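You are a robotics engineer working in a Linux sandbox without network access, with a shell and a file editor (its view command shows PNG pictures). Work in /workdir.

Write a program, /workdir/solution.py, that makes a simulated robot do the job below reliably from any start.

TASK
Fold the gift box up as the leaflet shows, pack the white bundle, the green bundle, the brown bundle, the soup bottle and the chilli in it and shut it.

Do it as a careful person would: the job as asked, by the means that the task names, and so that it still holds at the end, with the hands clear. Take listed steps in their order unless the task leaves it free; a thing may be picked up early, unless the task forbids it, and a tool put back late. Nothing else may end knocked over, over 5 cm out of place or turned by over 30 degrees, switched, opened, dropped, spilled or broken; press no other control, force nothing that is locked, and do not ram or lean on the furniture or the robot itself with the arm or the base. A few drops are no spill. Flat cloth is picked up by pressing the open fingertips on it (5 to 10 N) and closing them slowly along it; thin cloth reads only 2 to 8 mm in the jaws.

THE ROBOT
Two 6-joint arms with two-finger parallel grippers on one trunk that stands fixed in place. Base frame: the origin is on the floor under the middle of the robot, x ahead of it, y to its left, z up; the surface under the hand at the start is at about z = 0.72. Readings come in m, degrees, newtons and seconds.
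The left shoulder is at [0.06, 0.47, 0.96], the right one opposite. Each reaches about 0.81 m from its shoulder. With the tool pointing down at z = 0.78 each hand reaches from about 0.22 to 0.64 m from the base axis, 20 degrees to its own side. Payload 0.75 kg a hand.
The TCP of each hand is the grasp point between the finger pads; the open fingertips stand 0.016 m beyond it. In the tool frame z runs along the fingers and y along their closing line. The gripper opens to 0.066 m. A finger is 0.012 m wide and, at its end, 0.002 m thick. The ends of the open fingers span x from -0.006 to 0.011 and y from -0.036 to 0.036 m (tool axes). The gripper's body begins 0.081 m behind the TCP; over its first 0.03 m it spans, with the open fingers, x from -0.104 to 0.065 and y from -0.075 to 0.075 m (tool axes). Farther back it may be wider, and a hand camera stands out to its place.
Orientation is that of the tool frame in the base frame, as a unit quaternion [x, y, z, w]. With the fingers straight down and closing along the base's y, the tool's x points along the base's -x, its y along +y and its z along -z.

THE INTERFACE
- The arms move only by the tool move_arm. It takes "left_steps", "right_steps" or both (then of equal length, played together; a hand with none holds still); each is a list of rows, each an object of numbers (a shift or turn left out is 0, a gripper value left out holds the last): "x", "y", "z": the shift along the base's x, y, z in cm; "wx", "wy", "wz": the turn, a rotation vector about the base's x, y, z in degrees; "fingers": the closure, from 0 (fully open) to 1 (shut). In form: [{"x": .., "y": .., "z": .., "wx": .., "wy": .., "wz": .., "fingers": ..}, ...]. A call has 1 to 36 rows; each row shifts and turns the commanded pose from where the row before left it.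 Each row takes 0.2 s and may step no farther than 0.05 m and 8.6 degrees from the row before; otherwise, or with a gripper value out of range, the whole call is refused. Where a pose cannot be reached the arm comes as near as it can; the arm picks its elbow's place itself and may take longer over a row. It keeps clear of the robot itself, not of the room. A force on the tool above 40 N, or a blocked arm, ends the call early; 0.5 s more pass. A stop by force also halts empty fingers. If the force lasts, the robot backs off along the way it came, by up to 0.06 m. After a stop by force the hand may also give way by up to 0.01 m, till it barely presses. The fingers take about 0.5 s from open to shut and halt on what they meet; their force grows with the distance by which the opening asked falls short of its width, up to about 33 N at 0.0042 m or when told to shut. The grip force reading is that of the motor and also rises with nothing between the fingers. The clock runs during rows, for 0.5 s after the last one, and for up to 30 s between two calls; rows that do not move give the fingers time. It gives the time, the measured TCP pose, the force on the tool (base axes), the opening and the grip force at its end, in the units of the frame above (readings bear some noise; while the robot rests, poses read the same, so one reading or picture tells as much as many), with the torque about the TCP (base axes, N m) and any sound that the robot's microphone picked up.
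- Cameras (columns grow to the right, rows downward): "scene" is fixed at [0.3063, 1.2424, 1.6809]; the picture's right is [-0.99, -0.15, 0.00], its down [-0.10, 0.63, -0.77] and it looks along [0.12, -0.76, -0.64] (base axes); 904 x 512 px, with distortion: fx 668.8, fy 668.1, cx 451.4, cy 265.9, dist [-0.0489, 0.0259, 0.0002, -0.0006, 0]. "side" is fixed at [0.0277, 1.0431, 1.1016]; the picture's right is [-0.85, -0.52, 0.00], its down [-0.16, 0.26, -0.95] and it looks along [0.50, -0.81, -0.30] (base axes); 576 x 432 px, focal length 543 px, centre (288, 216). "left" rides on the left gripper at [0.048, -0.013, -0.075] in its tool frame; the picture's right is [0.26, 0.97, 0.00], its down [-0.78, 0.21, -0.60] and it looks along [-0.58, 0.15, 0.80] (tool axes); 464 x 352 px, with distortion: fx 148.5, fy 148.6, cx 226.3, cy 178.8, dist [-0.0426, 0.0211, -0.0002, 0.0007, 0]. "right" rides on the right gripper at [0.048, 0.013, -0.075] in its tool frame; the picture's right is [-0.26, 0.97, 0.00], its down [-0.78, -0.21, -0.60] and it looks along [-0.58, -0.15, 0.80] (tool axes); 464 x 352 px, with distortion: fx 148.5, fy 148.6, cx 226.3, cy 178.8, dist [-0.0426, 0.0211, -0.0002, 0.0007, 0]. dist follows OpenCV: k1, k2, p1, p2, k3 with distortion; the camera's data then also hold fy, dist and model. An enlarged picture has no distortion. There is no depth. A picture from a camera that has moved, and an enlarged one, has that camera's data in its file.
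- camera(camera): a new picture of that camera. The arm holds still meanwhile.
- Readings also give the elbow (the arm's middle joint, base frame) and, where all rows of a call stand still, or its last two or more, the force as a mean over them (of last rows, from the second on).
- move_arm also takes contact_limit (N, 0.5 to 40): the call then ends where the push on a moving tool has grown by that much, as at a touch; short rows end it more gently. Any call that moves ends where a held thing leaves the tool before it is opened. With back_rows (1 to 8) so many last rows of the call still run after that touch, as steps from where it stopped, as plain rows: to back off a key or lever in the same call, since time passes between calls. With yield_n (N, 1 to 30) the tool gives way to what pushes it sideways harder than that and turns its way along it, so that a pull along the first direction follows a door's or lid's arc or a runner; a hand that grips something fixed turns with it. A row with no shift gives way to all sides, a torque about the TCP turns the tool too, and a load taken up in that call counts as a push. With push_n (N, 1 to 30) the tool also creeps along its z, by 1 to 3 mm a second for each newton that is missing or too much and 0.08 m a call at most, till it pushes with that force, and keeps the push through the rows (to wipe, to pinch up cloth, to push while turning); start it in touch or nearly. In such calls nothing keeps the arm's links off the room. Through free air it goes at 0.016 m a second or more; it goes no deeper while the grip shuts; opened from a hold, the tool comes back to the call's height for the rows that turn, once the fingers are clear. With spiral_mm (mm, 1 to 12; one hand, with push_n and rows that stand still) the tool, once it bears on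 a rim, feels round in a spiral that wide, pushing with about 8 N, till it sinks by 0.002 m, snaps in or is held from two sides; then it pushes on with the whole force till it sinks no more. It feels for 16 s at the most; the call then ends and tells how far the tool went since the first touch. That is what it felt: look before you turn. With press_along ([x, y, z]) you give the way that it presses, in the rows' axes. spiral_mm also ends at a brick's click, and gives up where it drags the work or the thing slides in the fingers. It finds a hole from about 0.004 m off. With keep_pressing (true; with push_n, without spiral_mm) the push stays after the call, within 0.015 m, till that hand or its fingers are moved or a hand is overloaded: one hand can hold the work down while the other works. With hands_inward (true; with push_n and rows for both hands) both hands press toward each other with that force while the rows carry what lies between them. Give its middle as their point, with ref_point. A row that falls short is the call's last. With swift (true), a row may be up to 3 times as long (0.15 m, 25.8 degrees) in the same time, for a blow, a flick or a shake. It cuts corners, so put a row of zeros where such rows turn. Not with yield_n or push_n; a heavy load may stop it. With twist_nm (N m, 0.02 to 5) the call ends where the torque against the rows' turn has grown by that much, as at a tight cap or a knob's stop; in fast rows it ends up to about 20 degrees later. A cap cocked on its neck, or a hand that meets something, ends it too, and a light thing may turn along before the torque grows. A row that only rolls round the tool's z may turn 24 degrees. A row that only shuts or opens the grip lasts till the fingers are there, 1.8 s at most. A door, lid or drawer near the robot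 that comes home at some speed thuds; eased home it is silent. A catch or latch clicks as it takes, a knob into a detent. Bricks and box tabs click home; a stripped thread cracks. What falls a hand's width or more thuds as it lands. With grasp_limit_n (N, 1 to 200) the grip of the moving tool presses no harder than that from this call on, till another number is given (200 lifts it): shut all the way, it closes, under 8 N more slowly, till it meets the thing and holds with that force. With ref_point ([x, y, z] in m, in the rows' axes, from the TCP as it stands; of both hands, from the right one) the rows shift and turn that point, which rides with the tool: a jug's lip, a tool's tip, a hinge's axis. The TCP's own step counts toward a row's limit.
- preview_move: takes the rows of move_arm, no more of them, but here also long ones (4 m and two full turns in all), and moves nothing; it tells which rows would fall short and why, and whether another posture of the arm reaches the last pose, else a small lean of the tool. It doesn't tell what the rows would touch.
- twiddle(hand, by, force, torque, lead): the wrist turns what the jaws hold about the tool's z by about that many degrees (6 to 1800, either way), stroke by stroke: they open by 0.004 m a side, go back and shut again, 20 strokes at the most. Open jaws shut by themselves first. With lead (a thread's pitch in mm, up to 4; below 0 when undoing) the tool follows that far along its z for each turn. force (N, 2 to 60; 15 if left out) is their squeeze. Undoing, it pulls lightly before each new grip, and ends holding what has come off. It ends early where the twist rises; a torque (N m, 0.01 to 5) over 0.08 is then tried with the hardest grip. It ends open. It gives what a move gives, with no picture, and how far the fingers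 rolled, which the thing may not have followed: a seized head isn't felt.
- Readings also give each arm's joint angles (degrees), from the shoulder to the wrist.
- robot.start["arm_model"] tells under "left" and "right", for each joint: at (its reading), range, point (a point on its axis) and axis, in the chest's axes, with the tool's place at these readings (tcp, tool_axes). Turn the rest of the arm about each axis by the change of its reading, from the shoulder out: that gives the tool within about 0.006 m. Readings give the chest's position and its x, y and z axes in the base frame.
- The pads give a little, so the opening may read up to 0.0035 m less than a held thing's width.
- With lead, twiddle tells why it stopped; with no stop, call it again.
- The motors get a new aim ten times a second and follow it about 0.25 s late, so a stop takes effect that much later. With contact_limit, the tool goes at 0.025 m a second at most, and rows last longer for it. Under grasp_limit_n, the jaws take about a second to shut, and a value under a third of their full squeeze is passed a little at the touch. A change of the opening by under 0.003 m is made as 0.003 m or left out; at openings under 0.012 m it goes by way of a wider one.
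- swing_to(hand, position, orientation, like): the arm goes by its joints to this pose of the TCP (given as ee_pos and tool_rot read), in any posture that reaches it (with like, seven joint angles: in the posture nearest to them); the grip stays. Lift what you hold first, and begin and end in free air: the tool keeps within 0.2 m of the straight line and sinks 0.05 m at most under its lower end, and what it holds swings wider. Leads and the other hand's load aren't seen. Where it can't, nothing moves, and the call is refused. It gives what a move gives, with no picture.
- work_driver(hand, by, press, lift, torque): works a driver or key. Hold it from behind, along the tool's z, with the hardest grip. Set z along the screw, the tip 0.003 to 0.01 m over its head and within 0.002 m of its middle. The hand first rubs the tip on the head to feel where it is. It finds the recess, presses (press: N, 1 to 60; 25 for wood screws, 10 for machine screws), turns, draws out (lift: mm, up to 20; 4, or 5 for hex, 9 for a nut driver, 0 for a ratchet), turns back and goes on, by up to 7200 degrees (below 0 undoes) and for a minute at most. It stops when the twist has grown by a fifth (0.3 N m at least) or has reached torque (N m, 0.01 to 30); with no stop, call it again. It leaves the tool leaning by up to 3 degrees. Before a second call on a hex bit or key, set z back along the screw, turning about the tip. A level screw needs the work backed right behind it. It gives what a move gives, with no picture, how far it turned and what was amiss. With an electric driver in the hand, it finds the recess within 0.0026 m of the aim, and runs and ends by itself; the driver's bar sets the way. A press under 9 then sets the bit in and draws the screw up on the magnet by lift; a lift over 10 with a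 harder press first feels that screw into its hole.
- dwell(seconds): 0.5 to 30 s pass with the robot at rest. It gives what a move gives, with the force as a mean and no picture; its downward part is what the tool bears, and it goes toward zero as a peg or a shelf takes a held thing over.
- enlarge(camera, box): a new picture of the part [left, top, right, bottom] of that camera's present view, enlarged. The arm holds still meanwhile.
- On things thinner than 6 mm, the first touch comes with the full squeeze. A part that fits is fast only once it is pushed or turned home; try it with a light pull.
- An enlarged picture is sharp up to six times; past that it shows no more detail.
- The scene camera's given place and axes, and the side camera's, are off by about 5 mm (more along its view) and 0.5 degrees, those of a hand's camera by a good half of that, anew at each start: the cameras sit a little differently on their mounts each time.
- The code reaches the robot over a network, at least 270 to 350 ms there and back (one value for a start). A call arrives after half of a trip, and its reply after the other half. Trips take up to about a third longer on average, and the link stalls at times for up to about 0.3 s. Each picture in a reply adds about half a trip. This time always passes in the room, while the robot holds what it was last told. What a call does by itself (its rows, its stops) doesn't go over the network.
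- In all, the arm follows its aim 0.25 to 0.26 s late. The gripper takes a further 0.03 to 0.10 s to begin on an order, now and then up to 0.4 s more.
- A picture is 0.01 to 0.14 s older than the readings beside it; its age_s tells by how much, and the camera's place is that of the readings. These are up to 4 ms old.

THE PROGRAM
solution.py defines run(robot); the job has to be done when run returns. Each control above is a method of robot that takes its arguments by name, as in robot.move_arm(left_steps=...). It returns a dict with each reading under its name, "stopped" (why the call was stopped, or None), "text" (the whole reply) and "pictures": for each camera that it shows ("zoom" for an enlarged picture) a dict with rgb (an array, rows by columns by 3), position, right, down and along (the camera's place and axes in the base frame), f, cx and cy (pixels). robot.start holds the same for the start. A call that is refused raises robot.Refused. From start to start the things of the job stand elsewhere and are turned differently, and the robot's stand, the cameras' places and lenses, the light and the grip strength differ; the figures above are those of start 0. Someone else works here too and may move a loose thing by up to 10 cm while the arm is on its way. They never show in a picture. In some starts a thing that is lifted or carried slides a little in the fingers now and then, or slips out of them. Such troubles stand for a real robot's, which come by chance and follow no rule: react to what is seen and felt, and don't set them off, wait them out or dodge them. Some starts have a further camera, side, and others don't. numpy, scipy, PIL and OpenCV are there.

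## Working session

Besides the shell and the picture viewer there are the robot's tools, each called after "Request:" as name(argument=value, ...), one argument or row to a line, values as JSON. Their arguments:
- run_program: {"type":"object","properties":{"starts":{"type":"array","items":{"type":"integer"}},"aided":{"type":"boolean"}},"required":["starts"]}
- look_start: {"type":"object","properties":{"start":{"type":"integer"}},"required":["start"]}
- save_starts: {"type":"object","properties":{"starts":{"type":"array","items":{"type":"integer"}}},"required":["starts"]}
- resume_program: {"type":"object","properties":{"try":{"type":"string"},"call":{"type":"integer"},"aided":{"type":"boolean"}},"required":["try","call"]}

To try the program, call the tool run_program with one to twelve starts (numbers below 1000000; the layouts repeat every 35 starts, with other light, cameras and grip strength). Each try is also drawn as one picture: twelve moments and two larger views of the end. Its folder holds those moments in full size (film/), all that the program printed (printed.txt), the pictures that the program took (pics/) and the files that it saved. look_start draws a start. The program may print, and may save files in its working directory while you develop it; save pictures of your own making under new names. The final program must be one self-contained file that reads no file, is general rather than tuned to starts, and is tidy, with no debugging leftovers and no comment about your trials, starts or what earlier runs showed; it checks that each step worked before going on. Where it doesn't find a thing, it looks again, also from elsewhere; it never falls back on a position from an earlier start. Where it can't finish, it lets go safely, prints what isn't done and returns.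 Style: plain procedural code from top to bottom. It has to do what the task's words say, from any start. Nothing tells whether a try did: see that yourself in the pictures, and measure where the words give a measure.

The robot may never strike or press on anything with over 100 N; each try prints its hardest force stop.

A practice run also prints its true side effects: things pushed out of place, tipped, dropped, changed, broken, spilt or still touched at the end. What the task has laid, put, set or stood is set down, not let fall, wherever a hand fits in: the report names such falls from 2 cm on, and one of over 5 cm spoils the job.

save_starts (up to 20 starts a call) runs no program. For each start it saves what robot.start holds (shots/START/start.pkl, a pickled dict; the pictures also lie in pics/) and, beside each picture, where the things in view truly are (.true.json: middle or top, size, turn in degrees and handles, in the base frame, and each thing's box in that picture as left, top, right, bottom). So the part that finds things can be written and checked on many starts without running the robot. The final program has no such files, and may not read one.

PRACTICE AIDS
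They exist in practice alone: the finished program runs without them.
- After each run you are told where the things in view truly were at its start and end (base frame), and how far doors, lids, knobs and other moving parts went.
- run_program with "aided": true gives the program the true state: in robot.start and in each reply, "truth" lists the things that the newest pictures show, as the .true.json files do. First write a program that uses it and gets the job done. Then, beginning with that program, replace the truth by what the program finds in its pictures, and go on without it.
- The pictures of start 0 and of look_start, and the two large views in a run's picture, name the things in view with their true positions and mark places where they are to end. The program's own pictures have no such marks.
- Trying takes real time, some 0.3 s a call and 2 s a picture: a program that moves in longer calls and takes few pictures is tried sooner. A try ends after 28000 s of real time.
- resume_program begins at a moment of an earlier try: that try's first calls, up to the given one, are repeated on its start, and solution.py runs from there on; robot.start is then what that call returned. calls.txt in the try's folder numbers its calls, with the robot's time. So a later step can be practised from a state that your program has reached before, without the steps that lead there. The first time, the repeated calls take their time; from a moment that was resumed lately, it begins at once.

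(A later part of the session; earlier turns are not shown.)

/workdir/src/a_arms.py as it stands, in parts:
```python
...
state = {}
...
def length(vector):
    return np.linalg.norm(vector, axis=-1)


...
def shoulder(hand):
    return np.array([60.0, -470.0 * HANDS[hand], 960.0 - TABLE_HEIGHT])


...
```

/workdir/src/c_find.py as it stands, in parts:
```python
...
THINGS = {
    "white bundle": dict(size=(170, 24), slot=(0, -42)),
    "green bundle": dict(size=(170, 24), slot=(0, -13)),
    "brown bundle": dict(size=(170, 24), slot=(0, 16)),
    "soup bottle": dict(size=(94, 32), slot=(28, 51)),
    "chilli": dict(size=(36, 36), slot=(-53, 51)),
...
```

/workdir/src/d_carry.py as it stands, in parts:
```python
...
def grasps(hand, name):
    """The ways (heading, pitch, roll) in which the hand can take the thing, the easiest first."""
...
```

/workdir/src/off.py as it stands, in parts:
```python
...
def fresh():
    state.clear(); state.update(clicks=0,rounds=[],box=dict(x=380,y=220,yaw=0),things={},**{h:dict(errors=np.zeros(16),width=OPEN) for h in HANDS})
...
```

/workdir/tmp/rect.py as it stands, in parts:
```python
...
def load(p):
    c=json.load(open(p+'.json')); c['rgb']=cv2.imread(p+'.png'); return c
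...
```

```bash
cd /workdir && cat src/d_carry.py src/e_fold.py
```

```text
GRASP_HEIGHT = 9
CARRY_HEIGHT = 85
LOOK_HEIGHT = 110


def tool_for(heading, pitch, roll=0):
    """The tool across a thing that lies along heading, tipped along it by pitch and aside by roll."""
    return rz(heading) @ rx(roll) @ DOWN @ ry(pitch)


def strain(hand, spot, R):
    """How awkward it is to bring the tip down at a spot on the table; infinite if it can't be done."""
    low, high = (solve(hand, np.array([*spot, z]), R) for z in (GRASP_HEIGHT, LOOK_HEIGHT))
    x, y, z = (HULL @ R.T + [*spot, GRASP_HEIGHT]).T
    meets_robot = ((x < 195) & (z < 150)).any()
    if low is None or high is None or meets_robot or z.min() < 26 or max(abs(low[5]), abs(high[5])) > 160:
        return np.inf
    near_leaflet = np.maximum(0, np.minimum(x - 560 - 0.4 * z, y + 100)).max()
    return near_leaflet / 3 + 4 * max(0, low[1] - 62) + max(0, 25 - low[4]) + abs(low[5]) / 30


def grasps(hand, name):
    """The ways (heading, pitch, roll) in which the hand can take the thing, the easiest first."""
    x, y, yaw = state["things"][name]
    long, wide = THINGS[name]["size"]
    headings = (yaw, yaw + 180) if long > wide else range(0, 360, 30)
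    rolls = (0, -8, 8, -16, 16, -24, 24) if long > wide else (0,)
    ways = itertools.product(headings, (0, -10, 10, -20, 20, -30, -38, -43), rolls)
    costs = {way: strain(hand, (x, y), tool_for(*way)) + abs(way[1]) + 3 * abs(way[2]) for way in ways}
    return sorted((way for way in costs if costs[way] < np.inf), key=costs.get)


def spine(name, pose):
    """Points along the middle of a thing that lies at (x, y, yaw)."""
    long, wide = THINGS[name]["size"]
    return np.array(pose[:2]) + np.outer(np.linspace(-0.5, 0.5, 9), rz(pose[2])[:2, 0]) * (long - wide)


def in_the_way(name, pose, margin=0):
    """Whether the thing lies where the blank or a low hand passes during the folding."""
    x, y = spine(name, pose).T
    return ((x < 590 + margin) & (y > -228 - margin) | (abs(x - 440) < 50 + margin) & (y > -350 - margin)).any()


def free_places(hand, name):
    """Places with room for the thing: out of the way for the right hand, in its reach for the left."""
    if hand == "right":
        places = itertools.product(range(-520, -230, 15), range(290, 550, 20), (0, 90, 45, -45))
    else:
        places = itertools.product(range(-90, 0, 15), range(300, 470, 20), (0, -45, -90, 45))
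    others = [spine(other, pose) for other, pose in state["things"].items() if other != name]
    others = np.concatenate(others + [rims(state["box"])[0][::3, :2]])
    for y, x, yaw in places:
        points = spine(name, (x, y, yaw))
        if hand == "right" and in_the_way(name, (x, y, yaw), 10) or points[:, 0].min() < 245:
            continue
        if length(points[:, None] - others).min() > 58:
            yield x, y, yaw


def slot(name):
    """The thing's place in the box. The round jar is set down with the fingers closing along u."""
    axes, origin = box_frame()
    long, wide = THINGS[name]["size"]
    x, y, _ = origin + axes @ [*THINGS[name]["slot"], 0]
    return x, y, state["box"]["yaw"] + (0 if long > wide else 90)


def level_route(start, end, pitch):
    """Aims that carry a thing level from one pose (x, y, heading) to another."""
    return [over((x, y, CARRY_HEIGHT), tool_for(heading, pitch)) for x, y, heading in np.linspace(start, end, 4)]


def plan_carry(hand, name, places):
    """A grasp of the thing and the first of the places (x, y, heading) it can be set down at, or None."""
    x, y, _ = state["things"][name]
    places = list(places)
    for heading, pitch, roll in grasps(hand, name)[:12]:
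        q = solve(hand, np.array([x, y, CARRY_HEIGHT]), tool_for(heading, pitch, roll))
        for *spot, yaw in places:
            turn = (yaw - heading + 90) % 180 - 90
            for goal in (heading + turn, heading + turn - np.copysign(180, turn)):
                if strain(hand, spot, tool_for(goal, pitch)) < 25:
                    route = level_route((x, y, heading), (*spot, goal), pitch)[2 if roll else 1:]
                    if straight_path(hand, q, np.zeros(6), 0, route, 40, 10):
                        return (heading, pitch, roll), (*spot, goal), route
    return None


def look_at_thing(hand, name):
    """Measure the thing from just above it. Tells whether it lies about where it was thought to."""
    found = spot_thing(take_view(hand), name)
    if found is None:
        rise(hand, 150)
        if hand == "left":
            rest(hand)
        survey([name])
        return False
    moved = length(found[:2] - state["things"][name][:2])
    state["things"][name] = found
    return moved < 15


def take(hand, name, grasp, gap):
    """Close the fingers on the thing and lift it. Tells whether it is in the hand."""
    x, y, _ = state["things"][name]
    wide = THINGS[name]["size"][1]
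    R = tool_for(*grasp)
    height = max(GRASP_HEIGHT, 2 + (wide / 2 + gap) * abs(R[2, 1]))
    swing(hand, over((x, y, LOOK_HEIGHT), R, wide + 2 * gap))
    move(hand, over((x, y, 42), R))
    move(hand, over((x, y, height), R), step=10)
    grip(hand, 0, 12)
    if abs(opening(hand) - wide) > 7:
        grip(hand, opening(hand) + 2 * gap)
        rise(hand, LOOK_HEIGHT)
        return False
    rise(hand, CARRY_HEIGHT)
    return opening(hand) > 10


def set_down(hand, place, pitch, floor):
    x, y, heading = place
    R = tool_for(heading, pitch)
    move(hand, over((x, y, CARRY_HEIGHT), R), over((x, y, 45), R))
    if opening(hand) > 10:
        move(hand, over((x, y, floor + GRASP_HEIGHT), R), step=10)
        grip(hand, opening(hand) + 7)
    rise(hand, LOOK_HEIGHT)


def make_room(hand):
    """Rest the other arm, so that this one has the middle of the table."""
    other = "left" if hand == "right" else "right"
    if abs(tip_pose(other, state[other]["goal"])[0][1]) < 280:
        rest(other)


def is_packed(name):
    x, y, yaw = state["things"][name]
    long, wide = THINGS[name]["size"]
    off = in_box_frame(np.array([x, y, 0]))[:2] - THINGS[name]["slot"]
    askew = abs((yaw - state["box"]["yaw"] + 90) % 180 - 90)
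    return abs(off[0]) < 5.5 and abs(off[1]) < 8 and (long == wide or askew < 7)


def bring(name, pack):
    """Put the thing into the box, or else out of the way within easy reach of the right hand."""
    for _ in range(10):
        hand, plan = "right", plan_carry("right", name, [slot(name)]) if pack else None
        into_box = plan is not None
        for helper in ("right", "left"):
            if plan is None:
                hand, plan = helper, plan_carry(helper, name, free_places(helper, name))
        require(plan, f"the {name} can't be reached")
        grasp, place, route = plan
        make_room(hand)
        x, y, yaw = state["things"][name]
        swing(hand, over((x, y, LOOK_HEIGHT), tool_for(*grasp), OPEN))
        if not look_at_thing(hand, name):
            continue
        turned = (state["things"][name][2] - yaw + 90) % 180 - 90
        cramped = pack and np.abs(in_box_frame(np.array([x, y, 0]))).max() < 85
        if abs(turned) > 8 or not take(hand, name, (grasp[0] + turned, *grasp[1:]), 5 if cramped else 10):
            continue
        move(hand, *route, turn=8)
        if into_box:
            see_box(hand)
            x, y, yaw = slot(name)
            place = x, y, place[2] + (yaw - place[2] + 90) % 180 - 90
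        set_down(hand, place, grasp[1], 2 * HALF_CARD if into_box else 0)
        grip(hand, OPEN)
        state["things"][name] = np.array(place, float)
        arrived = look_at_thing(hand, name)
        if into_box:
            see_box(hand)
        if arrived and (is_packed(name) if pack else hand == "right"):
            return
    raise Trouble(f"the {name} can't be brought to its place")


def clear_table():
    """Move the things away from where the box is folded, the nearest to the right arm first."""
    for _ in range(4):
        survey(THINGS)
        distance = {name: length(pose[:2] - shoulder("right")[:2]) for name, pose in state["things"].items()}
        names = [name for name, pose in state["things"].items() if in_the_way(name, pose) or distance[name] > 575]
        for name in sorted(names, key=distance.get):
            bring(name, pack=False)
        if not names:
            return rest("right")
    raise Trouble("the table can't be cleared")


# ------------------------------------------------------------------------------------------ folding

# Where the box lies for each part of the work, so that both arms reach what they have to.
SIDES_STATION = dict(x=393, y=85, yaw=5)
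FRONT_STATION = dict(x=380, y=0, yaw=0)
LID_STATION = dict(x=403, y=-72, yaw=0)


def hold(hand, spot, R, width, force=20):
    """Press the fingertips on flat card."""
    hover(hand, (*spot, 120), R, OPEN)
    move(hand, at((*spot, 70), R, width), at((*spot, 15), R))
    work(hand, at((*spot, 3), R), step=3)
    press(hand, force)
    require(finger(hand)[2] < 10, f"the {hand} hand did not get down to the card")


def slide(hand, spot, R, width, station):
    """Drag the box to a station under the fingertips. It turns only while it slides, so zigzag."""
    for _ in range(5):
        hover(hand, (*spot, 120), R, OPEN)
        start = np.array([state["box"][key] for key in station])
        way = np.array(list(station.values())) - start
        if length(way[:2]) < 6 and abs(way[2]) < 2.5:
            return
        hold(hand, spot, R, width, 14)
        point, strokes, aims = finger(hand), 2 * int(np.ceil(abs(way[2]) / 8)) if abs(way[2]) > 6 else 1, []
        for i in range(1, strokes + 1):
            state["box"].update(zip(station, start + way * i / strokes + [0, 50 * ((strokes - i) % 2), 0]))
            aims.append(at(point, R, push=-14 * UP))
        work(hand, *aims, step=12, turn=3)
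        work(hand, at(point + (point - finger(hand)) * [1, 1, 0], R, push=-14 * UP), step=5)
        press(hand, 0)
        rise(hand, 120)
    raise Trouble("the box can't be slid into place")


def crease(name, along):
    """A point of a panel's crease on the table, the way out from it and the panel's depth."""
    panel = PANELS[name]
    out = np.cross(UP, panel["axis"])
    hinge = panel["hinge"] + np.abs(panel["axis"]) * along
    return hinge, out, ((panel["outline"] - hinge[:2]) @ out[:2]).max()


def pry(hand, name, along, heading):
    """Lift a flat panel's edge: one finger stands on the crease, the other rocks the edge up."""
    hinge, out, depth = crease(name, along)
    inner = -np.sign(pointing(heading)[:, 1] @ out) / 2
    width, point = depth + 11, hinge - 6 * out

    def leaning(angle):
        return pointing(heading, *(angle * out[:2]))

    for lean, force in ((3, 12), (4.2, 12), (2, 12), (3, 10), (5.2, 12), (3, 15), (1, 12), (3.5, 12)):
        R, y = leaning(lean), inner * width
        hover(hand, point + 100 * UP, R, width, y)
        move(hand, at(point + 25 * UP, R, y=y))
        move(hand, at(point + 10 * UP, R, y=y), step=8)
        work(hand, at(point + 3 * UP, R, y=y), step=2)
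        press(hand, 20, y)
        grip(hand, 0, force)
        y = inner * opening(hand)
        pivot = finger(hand, y)
        caught = -6 < opening(hand) - depth < 9
        if caught:
            R = leaning(-36)
            angles = (*np.arange(lean, -1.2, -0.4), -36)
            work(hand, *[at(pivot, leaning(angle), y=y, push=-21 * UP) for angle in angles], turn=3)
            caught = opening(hand) > depth - 10
        move(hand, at(pivot, R, width, y, push=-10 * UP), at(pivot + 8 * UP, R, y=y),
             at(pivot + 80 * UP, leaning(-15), y=y))
        if caught:
            state["box"][name] = 16
            return
    raise Trouble(f"the {name} panel can't be lifted off the table")


def push_over(hand, name, along, R, end, force=0, seconds=0):
    """Hook a finger under a pried panel, push it over to the angle end, press it there and let go."""
    hinge, out, depth = crease(name, along)
    y = OPEN / 2 * np.sign(R[:, 1] @ out)
    start = state["box"][name]

    def ray(angle):
        return out * np.cos(np.radians(angle)) + UP * np.sin(np.radians(angle))

    def behind(angle):
        reach, below = np.interp(angle, [60, 100], [depth, depth - 9]), np.interp(angle, [60, 100], [16, 0])
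        point = hinge + reach * ray(angle) + (HALF_CARD - below) * UP - HALF_CARD * ray(angle + 90)
        return np.maximum(point, [-np.inf, -np.inf, 3])

    outside = hinge + out * (depth * ray(start) @ out + 8)
    move(hand, at(outside + 80 * UP, R, OPEN, y))
    move(hand, at(outside + max(5, behind(start)[2]) * UP, R, y=y), step=15)
    work(hand, *[at(behind(angle), R, y=y, push=2.5 * ray(max(angle, 60) + 90))
                 for angle in np.linspace(start, end, 12)], step=6)
    if force:
        work(hand, at(behind(end + 8), R, y=y, push=(2.5 + 0.1 * force) * ray(end + 90) - 0.9 * force * UP))
    if seconds:
        wait(seconds)
    clear = behind(0.5 * end) + 5 * out
    move(hand, *[at(point, R, y=y) for point in (behind(110), behind(90), clear, clear + 60 * UP)], step=12)


def fold_up(name, along, R, wanted, attempts):
    """Overfold a pried panel with the left hand until it stays at the wanted angle or beyond."""
    hinge, out, _ = crease(name, along)
    lookout = hinge - 25 * out + 130 * UP
    hover("left", lookout, R, OPEN)
    for attempt in attempts:
        push_over("left", name, along, R, *attempt)
        state["box"][name] = wanted + 5
        state["box"].update({ear: -40 for ear, panel in PANELS.items() if panel["parent"] == name})
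        hover("left", lookout, R, OPEN)
        if state["box"][name] >= wanted:
            return
    raise Trouble(f"the {name} does not stay up")


def twist_ear(hand, name, heading):
    """Take an ear of a standing side by its faces and turn it in, well past the right angle."""
    hinge = PANELS[name]["hinge"]
    s, t = np.sign(hinge[:2])

    def on_ear(angle, height=36):
        turn = rz(s * t * angle)
        return hinge + turn @ [0, t * 36, height], turn @ pointing(heading)

    for _ in range(3):
        hover(hand, *on_ear(-12, 110), OPEN)
        move(hand, at(*on_ear(-12, 80)), at(*on_ear(-12)), step=15)
        grip(hand, 0, 25)
        held = 0.7 < opening(hand) < 8
        if held:
            work(hand, *[at(*on_ear(angle)) for angle in np.linspace(-12, 160, 25)], turn=8)
            held = opening(hand) > 0.7
            work(hand, *[at(*on_ear(angle)) for angle in np.linspace(160, 88, 10)], turn=8)
        grip(hand, 30)
        rise(hand, 110)
        if held:
            state["box"][name] = 83
            return
    raise Trouble(f"the {name} can't be turned in")


def raise_sides():
    slide("left", (15, 108), pointing(-90), OPEN, SIDES_STATION)
    rest("left")
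    calibrate(NEAR_STANDS)
    pry("left", "far side", 45, -90)
    pry("left", "near side", 0, -90)
    rest("left")
    hold("right", (15, -70), pointing(-90, 0, -30), 20)
    for name, along in (("near side", 20), ("far side", 40)):
        fold_up(name, along, pointing(90, 0, 10), 89, [(140, 20, 15), (142, 21, 30), (144, 21, 30)])


def turn_ears_in():
    twist_ear("left", "far back ear", -90)
    twist_ear("left", "near back ear", 90)
    rise("right", 110)
    rest("right")
    slide("left", (0, 25), pointing(90, 0, 20), 40, FRONT_STATION)
    hold("left", (0, 25), pointing(90, 0, 20), 40)
    twist_ear("right", "far front ear", 90)
    twist_ear("right", "near front ear", -90)
    rise("left", 130)


FRONT_U = 60  # where along the front wall the right hand works


def roll_front_wall():
    """Lift the front wall with shut fingers, then open them to push the inner wall over and down."""
    def ray(angle):
        return rx(-angle) @ [0, -1, 0]

    pry("right", "inner", 0, 0)
    hold("left", (0, 25), pointing(90, 0, 28), 40)
    foot, top, inner_top = np.array([(FRONT_U, -81.5, 1.5), (FRONT_U, -81.5, 54.7), (FRONT_U, -74.7, 54.7)])
    R = pointing(0, 0, -42)
    hover("right", (FRONT_U, -207, 90), R, OPEN)
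    grip("right", 0)
    move("right", at((FRONT_U, -207, 60), R), at((FRONT_U, -207, 5), R), step=15)
    move("right", at((FRONT_U, -188, 4), R), step=5)
    work("right", *[at(foot + np.interp(a, [0, 60], [104, 92]) * ray(a), R, push=1.5 * ray(max(a, 45) + 90))
                    for a in np.linspace(5, 88, 16)], step=10)
    R = pointing(0, 0, -25)
    work("right", at(top + 40 * ray(95), R, 0, push=1.5 * ray(190)),
         at(top + 40 * ray(110), R, 56, 28, push=2 * ray(200)),
         *[at(top + 40 * ray(a), R, y=28, push=3 * ray(a + 90)) for a in np.linspace(120, 177, 6)], step=6)
    aims = []
    for a in np.linspace(180, 245, 12):
        point = inner_top + np.interp(a, [180, 245], [34, 42]) * ray(a - 2)
        width = point[1] + 84 + np.interp(a, [180, 210], [10, 0])
        R = pointing(0, 0, np.interp(a, [180, 240], [-25, 0]))
        aims.append(at(point, R, width, width / 2, push=4 * ray(a + 90)[2] * UP))
    work("right", *aims, step=4)
    work("right", at((FRONT_U, -74, 12), pointing(0)))
    grip("right", 0)
    for _ in range(10):
        wait(2)
        if opening("right") < 11:
            break
    require(7 < opening("right") < 14, "the inner wall did not fold down")
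    state["box"].update({"front": 90, "top": 78, "inner": 101, "far side": 89, "near side": 89,
                         "far front ear": 90, "near front ear": 90})


def lock_front_wall():
    """Pinch the double wall at its foot, press on its top and ease the pinch till the tabs click."""
    R = pointing(90, -20, 8)
    grip("right", 19)
    work("right", at((FRONT_U, -74, 9), pointing(0), push=-3 * UP))
    grip("right", 0)
    work("right", at(finger("right"), pointing(0), push=-6 * UP))
    rise("left", 90)
    move("left", at((-60, -76, 85), R, 0))
    move("left", at((-60, -76, 66), R), step=8)
    work("left", at((-60, -76, 60), R, push=-10 * UP), at((-60, -76, 56), R, push=(0, 2, -20)), step=3)
    for force in (9, 7, 5, 4, 3):
        if state["clicks"] >= 2:
            break
        grip("right", 0, force)
        wait(2)
    move("left", at((-60, -76, 60), R), at((-60, -60, 110), R))
    grip("right", 40)
    rise("right", 110)
    require(state["clicks"] >= 2, "the tabs did not click home")


def raise_wings_and_flap():
    """The wings must stand square to pass inside the walls; the flap's spring is to hold the lid shut."""
    rest("left")
    slide("right", (0, -10), pointing(90, 0, -12), OPEN, LID_STATION)
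    rest("right")
    pry("left", "far wing", 240, -90)
    pry("left", "near wing", 240, -90)
    pry("left", "flap", 0, 0)
    hold("right", (-40, 175), pointing(-90, 0, -30), 0)
    for name in ("near wing", "far wing"):
        fold_up(name, 250, pointing(90, 0, 10), 88, [(168, 5), (168, 12, 5), (168, 18, 15)])
    fold_up("flap", 60, pointing(0), 63, [(135,), (145,), (155,)])
    rise("right", 130)
    rest("left")


def on_lid(back, lid, along, above=0):
    """A point of the lid, at these angles of the back wall's and the lid's creases."""
    return np.array([0, 81.5, HALF_CARD]) + rx(back) @ ([0, 53.2, 0] + rx(lid) @ [0, along, above])


def on_flap(back, lid, flap, along, above=0):
    return on_lid(back, lid, 153.1) + rx(back + lid + flap) @ [0, along, above]


def lift_lid():
    """Hold the front wall down, lift the lid by its flap, then get under it and push it upright."""
    R = pointing(0, 0, -35)
    hover("right", (0, -79, 120), R, OPEN)
    move("right", at((0, -79, 90), R, 0), at((0, -79, 66), R))
    work("right", at((0, -79, 57), R, push=-10 * UP), step=3)
    require(abs(finger("right")[2] - 57) < 6, "the right hand missed the front wall's top")

    def by_flap(back, along=22):
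        return on_flap(back, back / 2, 65, along), pointing(0, 0, 25 - 1.5 * back)

    hover("left", *by_flap(0, 110), OPEN)
    move("left", at(*by_flap(0, 80), 50), at(*by_flap(0)))
    grip("left", 0, 25)
    work("left", *[at(*by_flap(a), push=0.7 * rx(a) @ UP) for a in np.linspace(0, 40, 10)], step=15)
    work("left", *[at(*by_flap(a)) for a in np.linspace(40, 15, 5)], step=15)
    held = 0.7 < opening("left") < 8
    grip("left", 50)
    move("left", at(*by_flap(15, 85)))
    require(held, "the lid's flap was not in the fingers")
    R = pointing(0, 0, 42)
    move("left", at((0, 350, 130), pointing(0, 0, 10), 0), at((0, 310, 15), R))
    move("left", at((0, 270, 15), R), step=10)
    aims = []
    for back, lid in np.linspace((14, 0), (88, 30), 14):
        along, above = np.interp(back + lid, [20, 70], [138, 125]), np.interp(back + lid, [20, 70], [-20, -2])
        aims.append(at(on_lid(back, lid, along, above), R, push=0.7 * rx(back + lid) @ UP))
    work("left", *aims, at(on_lid(88, 35, 95, -2), R), step=15)


def shut_lid():
    """One left finger backs the box and one lowers the lid, while the right hand guides the flap in."""
    def astride(lid, force=1.2):
        return at(on_lid(88, lid, 61, -2), pointing(0, 0, min(45, 98 - lid)), OPEN, -OPEN / 2,
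                  push=force * rx(88 + lid) @ UP)

    def lower(first, last):
        work("left", *[astride(lid) for lid in np.linspace(first, last, 8)], step=8)

    R = pointing(0, 0, -35)
    lower(42, 52)
    move("right", at((0, -79, 58), R), at((0, -85, 66), R), at((0, -140, 90), R))
    lower(52, 65)
    move("right", at(on_flap(88, 64, 30, 55), R), at(on_flap(88, 64, 40, 30, -3), R))
    work("right", *[at(on_flap(88, 64, a, 30, -3), R, push=np.interp(a, [70, 110], [0, 1.5]) * rx(153 + a) @ UP)
                    for a in np.linspace(40, 106, 12)], at((0, -66, 64), R, push=(0, 1.2, 0)), step=4)
    lower(65, 79)
    work("right", at((0, -85, 65), R), step=4)
    move("right", at((0, -150, 130), R, OPEN))
    lower(79, 91)
    work("left", astride(91, 5))
    rise("left", 150)
    rest("left")
    state["box"].update(back=88, lid=92, flap=88)
    hover("right", (0, -20, 200), pointing(0, 0, -10), OPEN)
    rest("right")


def let_go():
    """Stop pushing, open the fingers and lift the hands clear."""
    for hand in HANDS:
        try:
            press(hand, 0)
            grip(hand, min(OPEN, opening(hand) + 20))
            rise(hand, 160)
        except (Trouble, state["robot"].Refused) as trouble:
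            print(f"The {hand} hand could not be lifted clear: {trouble}")


def look_around():
    rest("right")
    calibrate(FAR_STANDS)


def pack_things():
    for name in THINGS:
        bring(name, pack=True)


STEPS = [look_around, clear_table, raise_sides, turn_ears_in, roll_front_wall, lock_front_wall,
         raise_wings_and_flap, pack_things, lift_lid, shut_lid]


def begin(robot):
    state.clear()
    state.update(robot=robot, reply=robot.start, clicks=0, rounds=[], things={}, box=dict(SIDES_STATION))
    for hand in HANDS:
        state[hand] = dict(errors=np.zeros(16), width=opening(hand))
        start_afresh(hand)


def run(robot):
    begin(robot)
    for number, step in enumerate(STEPS):
        try:
            step()
        except (Trouble, robot.Refused) as trouble:
            left = ", ".join(step.__name__.replace("_", " ") for step in STEPS[number:])
            print(f"Stopped: {trouble}. Not done: {left}.")
            return let_go()
    print("The box is folded, packed and shut.")
```

```bash
cd /workdir && cat src/shim.py src/x_full.py src/dry.py src/mk src/off.py; cat dev/last; ls shots shots/6 shots/6/pics; cat shots/6/pics/000_scene.true.json | head -80
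```

```text
# ===== development shim (not part of the final program)
import pickle, traceback, sys, time
np.set_printoptions(suppress=True, linewidth=200, precision=1)
D = dict(n=0, truth={}, now={}, last=[], views=[], snaps={}, off=np.zeros(3), cheat=(), dry=False, t0=time.time())
TRUE = {'front':'front wall','top':'wall top','inner':'inner wall','back':'back wall','flap':'lid flap','far wing':'right lid wing','near wing':'left lid wing'}
SHORT = {n:''.join(w[0] for w in n.split()).upper() if ' ' in n else n[:2].title() for n in PANELS}
def say(*a):
    with open('out.txt','a') as f: print(*a,file=f)
def true_box(T):
    if 'gift box' not in T: return {}
    c=np.array(T['gift box']['centre'])*1000; b=dict(x=c[0],y=c[1],yaw=T['gift box']['yaw'])
    for n in list(PANELS)[1:]:
        t=T.get('gift box '+TRUE.get(n,n.replace('far','right').replace('near','left')))
        if t: b[n]=t['now']
    if 'gift box lid' in T and 'back' not in b:
        p=(np.array(T['gift box lid']['pivot'])*1000-c)@rz(b['yaw']); a=np.degrees(np.arctan2(p[2],p[1]-81.5)); b['back']=a if a>2 else 0
    return b
def true_thing(n): t=D['truth'][n]; return np.array([t['centre'][0]*1000,t['centre'][1]*1000,t['yaw']*(n!='chilli')])
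def snap(): D['snaps'][D['n']]=pickle.dumps(({k:v for k,v in state.items() if k!='robot'},{k:D[k] for k in('n','truth','off')}))
class Spy:
    def __init__(z,r): z.r=r; z.Refused=r.Refused; z.start=z.note(r.start,0)
    def note(z,r,k=1):
        D['n']+=k; r=dict(r)
        if 'truth' in r: D['now']={t['name']:t for t in r.pop('truth')}; D['truth'].update(D['now'])
        if 'left_ee_pos' in r and k:
            x=[l[:170] for l in r['text'].split('\n') if not l.startswith(('t:','left_','right_','chest','left joints','right joints','truth')) and 'stops so far' not in l]
            if x and not r.get('pictures'): say(D['n'],'!',x)
        return r
    def __getattr__(z,n): return lambda **k:z.note(getattr(z.r,n)(**k))
def where():
    f=sys._getframe(2); c=[]
    while f and f.f_code.co_name!='run':
        if f.f_code.co_name not in('work','move','play','press','wrapped','hover','see_box','take_view'): c.append('%s:%d'%(f.f_code.co_name[:9],f.f_lineno-f.f_code.co_firstlineno))
        f=f.f_back
    return c[0] if c else ''
def changes():
    b=true_box(D['now']); a=['%s%d'%(SHORT[k],round(v)) for k,v in b.items() if k in SHORT and abs(v)>.7]
    if b: a.insert(0,'[%d,%d,%d,t%d]'%(b['x'],b['y'],b['yaw'],D['now']['gift box']['tilt']))
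    new=[x for x in a if x not in D['last']]; key=lambda x:re.match(r'\D+',x.replace('-','')).group(); D['last']=[x for x in D['last'] if key(x) not in map(key,new)]+new
    return ' '.join(new)
def show(h):
    q=joints(h); p,R,J=forward(h,q); Jt=(J[:3]+np.cross(J[3:].T,R@TIP).T).T/STIFFNESS[:,None]
    F=(state[h]['load'][:3]-np.linalg.lstsq(Jt,np.radians(q-state[h]['goal']),rcond=None)[0])@box_frame()[0]; p=finger(h); g=in_box_frame(tip_pose(h,state[h]['goal'])[0])
    say(D['n'],where(),('%s(%.0f %.0f %.1f) e(%.0f %.0f %.0f) f(%.0f %.0f %.0f) w%.1f'%(h[0].upper(),*p,*(p-g),*F,opening(h))).replace('-0 ','0 ').replace('-0)','0)'),changes())
def traced(f):
    def wrapped(h,*a,**k):
        try: return f(h,*a,**k)
        finally: show(h)
    return wrapped
work,grip=traced(work),traced(grip)
play0=play
def play(*a): play0(*a); snap()
take_view0=take_view
def take_view(h):
    v=take_view0(h); D['views'].append(dict(v,n=D['n'],tag=where(),prior=dict(state['box']),things=dict(state['things']),truth=dict(D['truth']),now=list(D['now']),width=opening(h),off=D['off'])); snap(); return v
fit_outline0=fit_outline
def fit_outline(*a): r=fit_outline0(*a); D['q']=r[2:]; return r
see_box0=see_box
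def see_box(h):
    if D['dry']: return
    prior=dict(state['box'])
    if 'box' in D['cheat']: state['box']=fit_box(take_view(h),prior,(12,5,3)) or dict(prior,x=prior['x']+99)
    else: see_box0(h)
    b,t=state['box'],true_box(D['now'])
    if not t: return say(D['n'],where(),'see',h[0],'%d/%.2f'%D['q'],' '.join('%s%.0f'%(SHORT.get(k,k),v) for k,v in b.items() if k not in SHORT or abs(v-prior[k])>2))
    e=np.array([b[k]-t[k] for k in('x','y','yaw')])-D['off']; bad=[k for k in b if k in SHORT and k in t and abs(b[k]-t[k])>3]
    say(D['n'],where(),'see',h[0],'%d/%.2f'%D['q'],e,' '.join('%s%.0f/%.0f'%(SHORT[k],b[k],t[k]) for k in bad))
    if 'box' in D['cheat']:
        if length(e[:2])>3 or abs(e[2])>1.2: b.update(zip(('x','y','yaw'),np.array([t[k] for k in('x','y','yaw')])+D['off']))
        b.update({k:t.get(k,prior[k]) for k in b if k in SHORT})
    snap()
spot_thing0=spot_thing
def spot_thing(view,n):
    if D['dry']: return state['things'].get(n,true_thing(n))
    r=spot_thing0(view,n)
    if n in D['truth']:
        t=true_thing(n)+D['off']
        if r is not None: say(D['n'],'spot',n,(r-t+[0,0,90])%[1e9,1e9,180]*[0,0,1]+(r-t)*[1,1,0]-[0,0,90])
        if 'things' in D['cheat']: return t
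    else: say(D['n'],'spot',n,r)
    return r
solve_errors0=solve_errors
def solve_errors(rounds):
    r=solve_errors0(rounds); t=true_box(D['truth']); b=state['box']
    if t: D['off']=np.array([b['x']-t['x'],b['y']-t['y'],0])
    say(D['n'],'cal %.1f'%r,[sum(s['hand']==h for s in rounds[-1]) for h in HANDS],np.array(list(b.values())),D['off'],*[state[h]['errors'][10:13] for h in HANDS]); return r
plan_carry0=plan_carry
def plan_carry(h,n,p):
    r=plan_carry0(h,n,p)
    if r: say(D['n'],'plan',h,n,state['things'][n].round(),np.round(r[0]),np.round(r[1]))
    return r
def resume(run,n):
    a,b=pickle.loads(pickle.load(open(f'/workdir/runs/{run}/snaps.pkl','rb'))[n]); state.update(a); D.update(b)
def steps(first=0,last=99):
    for s in STEPS[first:last]:
        say('==',s.__name__,D['n'],'t%.0f'%state['reply']['t']); s(); snap()
def run(robot):
    robot=Spy(robot)
    if 'left_ee_pos' in robot.start: begin(robot)
    state['robot']=robot
    try: main()
    except Exception as e:
        say('FAIL',D['n'],repr(e)[:300],' '.join('%s:%d'%(f.name,f.lineno) for f in traceback.extract_tb(e.__traceback__)[2:]),changes())
    else: say('DONE',D['n'],'t%.0f'%state['reply']['t'],{SHORT.get(k,k):round(v) for k,v in true_box(D['now']).items()})
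    finally:
        if not D['dry']: pickle.dump(D['views'],open('views.pkl','wb')); pickle.dump(D['snaps'],open('snaps.pkl','wb'))
def main():
    D['cheat']=('box','things')
    steps(0,1)
    for h,*s in SURVEY_STANDS: swing(h,over(s[:3],pointing(*s[3:]),OPEN)); take_view(h)
    rest('left'); steps(1)
import sys,pickle,json,os,numpy as np
os.chdir('/workdir/tmp')
for s in map(int,sys.argv[1:]):
    open('out.txt','w').close(); G={}; exec(compile(open('/workdir/solution.py').read(),'solution.py','exec'),G); S=G['state']
    class Dry:
        Refused=KeyError
        def __init__(z):
            z.start=pickle.load(open(f'/workdir/shots/{s}/start.pkl','rb')); z.pics=z.start.pop('pictures'); z.r=dict(z.start,text='t:',stopped=None)
            z.start['truth']=[t for c in z.pics for t in json.load(open(f'/workdir/shots/{s}/pics/000_{c}.true.json'))['things']]
        def move_arm(z,**k):
            for h in('left','right'):
                q=S[h]['goal']; z.r[h+'_ee_pos']=G['forward'](h,q)[0]/1000+[0,0,.72]; z.r[h+'_joint angles']=np.insert(q,2,0)
                for row in k.get(h+'_steps',[]):
                    if 'fingers' in row:
                        w=66*(1-row['fingers']); f=sys._getframe()
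                        while f and w==0:
                            n=f.f_code.co_name; w={'twist_ear':2,'lift_lid':2,'roll_front_wall':10}.get(n,0) or (n=='pry' and f.f_locals['depth']+2) or (n=='take' and f.f_locals['wide']); f=f.f_back
                        z.r[h+'_gripper_width']=w/1000
                    assert np.linalg.norm([row.get(a,0) for a in 'xyz'])<5 and np.linalg.norm([row.get('w'+a,0) for a in 'xyz'])<8.6,row
            z.r['t']+=1+.2*max(len(k.get(h+'_steps',[])) for h in('left','right')); S['clicks']+=1
            return dict(z.r)
        def dwell(z,seconds): z.r['t']+=seconds; return dict(z.r)
        def camera(z,camera): return dict(pictures={camera:z.pics[camera]})
    def cal(stands):
        if not S['rounds']: S['rounds']=[0]; S['box']={k:v for k,v in G['true_box'](G['D']['truth']).items() if k in('x','y','yaw')}
        for h in stands:
            for st in stands[h]:
                if G['solve'](h,np.array(st[:3]),G['pointing'](*st[3:])) is None: print('bad stand',h,st)
            G['rest'](h)
    G['calibrate']=cal; G['D']['dry']=True; G['snap']=lambda:0; G['run'](Dry()); L=open('out.txt').read().split('\n')
    if os.environ.get('P'): print('\n'.join(l for l in L if os.environ['P'] in l))
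    print(s,L[-2][:250])
#!/bin/bash
cd /workdir/src; cat [a-e]_*.py ${1:+shim.py} "$@" > ../solution.py; python3 -m py_compile ../solution.py; date
import pickle,glob,json,time,sys,os
for f in sorted(glob.glob('/workdir/src/[a-e]_*.py')): exec(compile(open(f).read(),f,'exec'))
sys.path.insert(0,'/workdir/dev'); from mont import mont
np.set_printoptions(suppress=True,linewidth=200,precision=1)
def fresh():
    state.clear(); state.update(clicks=0,rounds=[],box=dict(x=380,y=220,yaw=0),things={},**{h:dict(errors=np.zeros(16),width=OPEN) for h in HANDS})
def draw(view,box,k=2,im=None,col=(0,0,255)):
    if im is None: im=cv2.resize(view['rgb'][...,::-1],None,fx=k,fy=k,interpolation=cv2.INTER_CUBIC)
    for q in project(view,rims(box)[0]): cv2.circle(im,tuple(map(int,(q*k-.5)*16)),8,col,-1,cv2.LINE_AA,4)
    return im
#!/bin/bash
# last [cols width]: the newest run's log and a montage of its zooms
d=$(ls -d /workdir/runs/* | tail -1); echo $d; cut -c1-200 $d/out.txt | tail -${N:-80}; tail -5 $d/printed.txt
ls $d/pics/*_zoom.png >/dev/null 2>&1 && python3 /workdir/dev/mont.py ${1:-3} ${2:-480} g=0.8 $d/pics/*_zoom.png
shots:
0
1
10
11
12
13
14
15
16
17
18
19
2
3
4
5
6
7
8
9

shots/6:
pics
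start.pkl

shots/6/pics:
000_left.json
000_left.png
000_left.true.json
000_right.json
000_right.png
000_right.true.json
000_scene.json
000_scene.png
000_scene.true.json
000_side.json
000_side.png
000_side.true.json
{"time_s": 0.0, "things": [{"name": "gift box", "centre": [0.362, 0.225, 0.721], "size": [0.203, 0.163, 0.003], "yaw": 11.0, "tilt": 0, "foot_top_z": [0.72, 0.723], "box": [350, 206, 466, 298]}, {"name": "white bundle", "centre": [0.358, -0.005, 0.73], "size": [0.17, 0.024, 0.02], "yaw": -174.0, "tilt": 0, "foot_top_z": [0.72, 0.74], "box": [425, 297, 498, 353]}, {"name": "gift box inside", "top": [0.362, 0.227, 0.723], "size": [0.176, 0.126], "yaw": 11.0}, {"name": "green bundle", "centre": [0.661, -0.142, 0.73], "size": [0.17, 0.024, 0.02], "yaw": -67.0, "tilt": 0, "foot_top_z": [0.72, 0.74], "box": [593, 284, 663, 331]}, {"name": "brown bundle", "centre": [0.318, -0.183, 0.73], "size": [0.17, 0.024, 0.02], "yaw": 136.0, "tilt": 0, "foot_top_z": [0.72, 0.74], "box": [450, 392, 520, 420]}, {"name": "soup bottle", "centre": [0.479, -0.271, 0.732], "size": [0.094, 0.032, 0.024], "yaw": -27.0, "tilt": 0, "foot_top_z": [0.72, 0.744], "box": [577, 391, 624, 414]}, {"name": "chilli", "centre": [0.432, -0.08, 0.733], "size": [0.036, 0.036, 0.026], "yaw": 82.0, "tilt": 0, "foot_top_z": [0.72, 0.746], "box": [505, 324, 525, 346]}, {"name": "gift box front wall", "centre": [0.382, 0.119, 0.721], "moves": "turns", "axis": [-0.98, -0.18, 0.0], "pivot": [0.377, 0.145, 0.721], "now": -0.0, "shut_open": [90.0, 0.0], "box": [396, 245, 484, 314]}, {"name": "gift box wall top", "centre": [0.387, 0.089, 0.721], "moves": "turns", "axis": [-0.98, -0.18, 0.0], "pivot": [0.387, 0.093, 0.721], "now": -0.0, "shut_open": [90.0, 0.0], "box": [413, 261, 484, 315]}, {"name": "gift box left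 front ear", "centre": [0.256, 0.096, 0.721], "handles": [[0.27, 0.076, 0.721]], "moves": "turns", "axis": [-0.98, -0.18, 0.0], "pivot": [0.25, 0.125, 0.721], "now": -0.0, "shut_open": [90.0, 0.0], "box": [376, 297, 412, 327]}, {"name": "gift box inner wall", "centre": [0.393, 0.06, 0.721], "handles": [[0.396, 0.042, 0.721]], "moves": "turns", "axis": [-0.98, -0.18, 0.0], "pivot": [0.388, 0.086, 0.721], "now": -0.0, "shut_open": [90.0, 0.0], "box": [416, 262, 500, 331]}, {"name": "gift box left side", "centre": [0.236, 0.202, 0.721], "moves": "turns", "axis": [-0.18, 0.98, 0.0], "pivot": [0.262, 0.206, 0.721], "now": 0.0, "shut_open": [90.0, 0.0], "box": [332, 252, 395, 312]}, {"name": "gift box right front ear", "centre": [0.507, 0.143, 0.721], "handles": [[0.507, 0.12, 0.721]], "moves": "turns", "axis": [-0.98, -0.18, 0.0], "pivot": [0.503, 0.172, 0.721], "now": -0.0, "shut_open": [90.0, 0.0], "box": [467, 233, 497, 260]}, {"name": "gift box right side", "centre": [0.488, 0.248, 0.721], "moves": "turns", "axis": [0.18, -0.98, 0.0], "pivot": [0.462, 0.244, 0.721], "now": 0.0, "shut_open": [90.0, 0.0], "box": [421, 195, 482, 245]}, {"name": "gift box back wall", "centre": [0.342, 0.331, 0.721], "moves": "turns", "axis": [0.98, 0.18, 0.0], "pivot": [0.347, 0.305, 0.721], "now": -0.0, "shut_open": [90.0, 0.0], "box": [337, 194, 419, 251]}, {"name": "gift box left back ear", "centre": [0.216, 0.307, 0.721], "handles": [[0.223, 0.332, 0.721]], "moves": "turns", "axis": [0.98, 0.18, 0.0], "pivot": [0.221, 0.278, 0.721], "now": 0.0, "shut_open": [90.0, 0.0], "box": [321, 238, 349, 265]}]}
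```

```bash
cd /workdir/src && cat > t2.py <<'E'
exec(open('/workdir/src/off.py').read())
fresh()
import itertools
for s in range(20):
    T={t['name']:t for f in glob.glob(f'/workdir/shots/{s}/pics/*.true.json') for t in json.load(open(f))['things']}
    state['things']={n:np.array([T[n]['centre'][0]*1000,T[n]['centre'][1]*1000,T[n]['yaw']]) for n in THINGS if n in T}
    out=[]
    for n,p in state['things'].items():
        g=grasps('right',n); gl=grasps('left',n)
        d=length(p[:2]-shoulder('right')[:2])
        out.append('%s(%d,%d,%d) d%d %s%s'%(n[:2],*p,d,'R%d/%d'%g[0][1:] if g else '--','' if g else ' L%d/%d'%gl[0][1:] if gl else ' XXX'))
    o=[n for n in T if n not in THINGS and not n.startswith('gift box')]
    print(s,' | '.join(out),[ (n,[round(v*1000) for v in T[n]['centre'][:2]]) for n in o if 'centre' in T[n]])
E
python3 t2.py
```

```text
0 wh(436,-2,-22) d600 R0/8 | gr(610,-140,-101) d641 R-30/0 | br(433,-108,0) d519 R0/0 | so(397,-230,-173) d413 R0/0 | ch(510,-209,-7) d520 R0/0 []
1 wh(344,-133,-35) d440 R0/0 | gr(520,-347,162) d476 R0/0 | br(356,-350,-126) d319 R0/0 | so(595,-113,-170) d643 R20/0 | ch(611,-191,-2) d617 R-20/0 []
2 wh(321,-154,-4) d409 R0/0 | gr(528,-316,-142) d492 R0/0 | br(289,-232,11) d330 R0/0 | so(495,-49,-139) d605 R-10/0 | ch(272,-360,-158) d238 R0/0 []
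3 wh(369,-107,6) d476 R0/0 | gr(427,-221,30) d443 R0/0 | br(512,-362,178) d464 R0/0 | so(590,-63,-156) d668 R-30/0 | ch(703,-207,43) d694 R-38/0 []
4 wh(452,-33,-3) d587 R-10/0 | gr(329,-100,1) d457 R0/0 | br(402,-261,103) d400 R0/0 | so(558,-122,160) d607 R-20/0 | ch(477,-279,-151) d458 R0/0 []
5 wh(366,-8,-3) d554 R0/0 | gr(356,-128,-17) d452 R0/0 | br(460,-283,4) d441 R0/0 | so(308,-262,98) d323 R0/0 | ch(502,-169,-173) d534 R0/0 []
6 wh(358,-5,-174) d552 R0/0 | gr(661,-142,-67) d684 -- XXX | br(318,-183,136) d385 R0/0 | so(479,-271,-27) d463 R0/0 | ch(432,-80,82) d538 R0/0 []
7 wh(377,-69,-6) d511 R0/0 | gr(509,-294,177) d482 R0/0 | br(586,-85,-17) d651 R-30/8 | so(607,-234,180) d595 R-10/0 | ch(430,-197,-16) d459 R0/0 []
8 wh(651,-158,1) d668 R-38/0 | gr(363,-97,5) d480 R0/0 | br(292,-243,-85) d324 R0/0 | so(568,-72,10) d645 R-30/0 | ch(394,-284,-145) d382 R0/0 []
9 wh(467,-145,-7) d520 R0/0 | gr(341,-219,-3) d376 R0/0 | br(313,-306,2) d301 R0/0 | so(552,-236,88) d544 R0/0 | ch(517,-355,4) d471 R0/0 []
10 wh(280,-221,15) d332 R0/0 | gr(405,35,3) d611 R20/0 | br(552,58,-78) d721 -- L-30/0 | so(384,-113,-160) d482 R0/0 | ch(536,-145,108) d576 R0/0 []
11 wh(460,-124,-3) d528 R0/0 | gr(512,-406,12) d456 R0/0 | br(364,-271,-141) d363 R0/0 | so(599,-291,-38) d567 R0/0 | ch(546,-189,-116) d561 R0/0 []
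12 wh(444,-57,-170) d563 R0/0 | gr(339,-143,-20) d429 R0/0 | br(516,-283,161) d492 R0/0 | so(634,-91,38) d687 R-38/0 | ch(518,-149,-58) d559 R0/0 []
13 wh(307,-16,3) d516 R0/0 | gr(351,-130,13) d447 R0/0 | br(518,-241,20) d512 R0/0 | so(581,-23,-36) d686 -- L-43/-8 | ch(517,-121,-148) d575 R0/0 []
14 wh(363,26,-13) d581 R0/0 | gr(319,-107,-16) d445 R0/0 | br(432,-242,18) d436 R0/0 | so(512,-68,67) d604 R-10/0 | ch(581,-80,-174) d650 R-30/0 []
15 wh(402,-18,-1) d566 R0/0 | gr(333,-115,10) d447 R0/0 | br(437,-280,95) d422 R0/0 | so(552,-156,3) d583 R-10/0 | ch(533,23,29) d683 R-38/0 []
16 wh(361,64,19) d612 R-20/0 | gr(329,-133,-118) d431 R0/0 | br(502,-109,-118) d570 R0/0 | so(514,54,25) d693 R-43/0 | ch(556,129,54) d777 -- L10/0 [('leaflet', [687, 416])]
17 wh(331,-19,8) d526 R0/0 | gr(417,-127,-3) d495 R0/0 | br(390,-185,1) d436 R0/0 | so(378,-313,-53) d354 R0/0 | ch(548,-279,20) d524 R0/0 []
18 wh(544,-190,97) d559 R0/0 | gr(352,-169,-40) d419 R0/0 | br(381,-380,87) d333 R0/0 | so(466,-219,-100) d477 R0/0 | ch(521,-347,-7) d477 R0/0 []
19 wh(394,-33,17) d550 R0/0 | gr(362,-106,-4) d472 R0/0 | br(402,-234,57) d415 R0/0 | so(586,27,-14) d723 -- L-43/0 | ch(520,-135,33) d569 R0/0 []
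```

```bash
cd /workdir/src && sed -i 's/rolls = (0, -8, 8, -16, 16, -24, 24) if/rolls = (0, -8, 8, -16, 16, -23, 23, -30, 30, -36, 36) if/' d_carry.py && ./mk x_full.py && time (P=XXX python3 dry.py 0 1 2 3 4 5 6 7 8 9 10 11 12 13 14 15 16 17 18 19)
```

```text
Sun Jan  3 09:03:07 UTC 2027

0 DONE 416 t1037 {'x': 428, 'y': 296, 'yaw': -25, 'Fr': 0, 'To': 0, 'In': 0, 'Ba': 0, 'FS': 0, 'FBE': 0, 'FFE': 0, 'NS': 0, 'NFE': 0}

1 DONE 416 t1031 {'x': 391, 'y': 119, 'yaw': 34, 'Fr': 0, 'To': 0, 'In': 0, 'Ba': 0, 'FS': 0, 'FFE': 0, 'NS': 0, 'NBE': 0, 'NFE': 0}

2 DONE 398 t992 {'x': 309, 'y': 153, 'yaw': 11, 'Fr': 0, 'To': 0, 'In': 0, 'Ba': 0, 'FS': 0, 'FBE': 0, 'FFE': 0, 'NS': 0, 'NFE': 0}

3 DONE 399 t999 {'x': 444, 'y': 152, 'yaw': 18, 'Fr': 0, 'To': 0, 'In': 0, 'Ba': 0, 'FS': 0, 'FBE': 0, 'NS': 0, 'NBE': 0, 'NFE': 0}

4 DONE 413 t1021 {'x': 382, 'y': 235, 'yaw': 6, 'Fr': 0, 'To': 0, 'In': 0, 'Ba': 0, 'FS': 0, 'FFE': 0, 'NS': 0, 'NBE': 0, 'NFE': 0}

5 DONE 398 t1000 {'x': 365, 'y': 239, 'yaw': -19, 'Fr': 0, 'To': 0, 'In': 0, 'Ba': 0, 'FS': 0, 'FBE': 0, 'FFE': 0, 'NS': 0, 'NFE': 0}

6 DONE 415 t1027 {'x': 362, 'y': 225, 'yaw': 11, 'Fr': 0, 'To': 0, 'In': 0, 'Ba': 0, 'FS': 0, 'FFE': 0, 'NS': 0, 'NBE': 0, 'NFE': 0}

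7 DONE 412 t1016 {'x': 378, 'y': 171, 'yaw': -6, 'Fr': 0, 'To': 0, 'In': 0, 'Ba': 0, 'FS': 0, 'FBE': 0, 'FFE': 0, 'NS': 0, 'NFE': 0}

8 DONE 414 t1031 {'x': 403, 'y': 135, 'yaw': -14, 'Fr': 0, 'To': 0, 'In': 0, 'Ba': 0, 'FS': 0, 'FFE': 0, 'NS': 0, 'NBE': 0, 'NFE': 0}

9 DONE 382 t962 {'x': 399, 'y': 111, 'yaw': 15, 'Fr': 0, 'To': 0, 'In': 0, 'Ba': 0, 'FS': 0, 'FFE': 0, 'NS': 0, 'NBE': 0, 'NFE': 0}

10 DONE 432 t1069 {'x': 427, 'y': 309, 'yaw': 25, 'Fr': 0, 'To': 0, 'In': 0, 'Ba': 0, 'FS': 0, 'FFE': 0, 'NS': 0, 'NBE': 0, 'NFE': 0}

11 DONE 383 t969 {'x': 418, 'y': 134, 'yaw': -30, 'Fr': 0, 'To': 0, 'In': 0, 'Ba': 0, 'FS': 0, 'FBE': 0, 'FFE': 0, 'NS': 0, 'NFE': 0}

12 DONE 415 t1027 {'x': 347, 'y': 157, 'yaw': 0, 'Fr': 0, 'To': 0, 'In': 0, 'Ba': 0, 'FS': 0, 'FFE': 0, 'NS': 0, 'NBE': 0, 'NFE': 0}

13 DONE 417 t1032 {'x': 381, 'y': 266, 'yaw': 14, 'Fr': 0, 'To': 0, 'In': 0, 'Ba': 0, 'FS': 0, 'FFE': 0, 'NS': 0, 'NBE': 0, 'NFE': 0}

14 DONE 414 t1033 {'x': 360, 'y': 316, 'yaw': 21, 'Fr': 0, 'To': 0, 'In': 0, 'Ba': 0, 'FS': 0, 'FFE': 0, 'NS': 0, 'NBE': 0, 'NFE': 0}

15 DONE 414 t1031 {'x': 420, 'y': 267, 'yaw': 4, 'Fr': 0, 'To': 0, 'In': 0, 'Ba': 0, 'FS': 0, 'FFE': 0, 'NS': 0, 'NBE': 0, 'NFE': 0}

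16 DONE 434 t1080 {'x': 383, 'y': 340, 'yaw': 12, 'Fr': 0, 'To': 0, 'In': 0, 'Ba': 0, 'FS': 0, 'FBE': 0, 'FFE': 0, 'FW': 0}

17 DONE 395 t982 {'x': 376, 'y': 231, 'yaw': 26, 'Fr': 0, 'To': 0, 'In': 0, 'Ba': 0, 'FS': 0, 'FFE': 0, 'NS': 0, 'NBE': 0, 'NFE': 0}

18 DONE 381 t961 {'x': 366, 'y': 159, 'yaw': 23, 'Fr': 0, 'To': 0, 'In': 0, 'Ba': 0, 'FS': 0, 'FFE': 0, 'NS': 0, 'NBE': 0, 'NFE': 0}

19 DONE 433 t1065 {'x': 350, 'y': 230, 'yaw': 16, 'Fr': 0, 'To': 0, 'In': 0, 'Ba': 0, 'FS': 0, 'FBE': 0, 'FFE': 0, 'NS': 0, 'NFE': 0}
real	0m58.865s
user	0m58.849s
sys	0m0.172s
```

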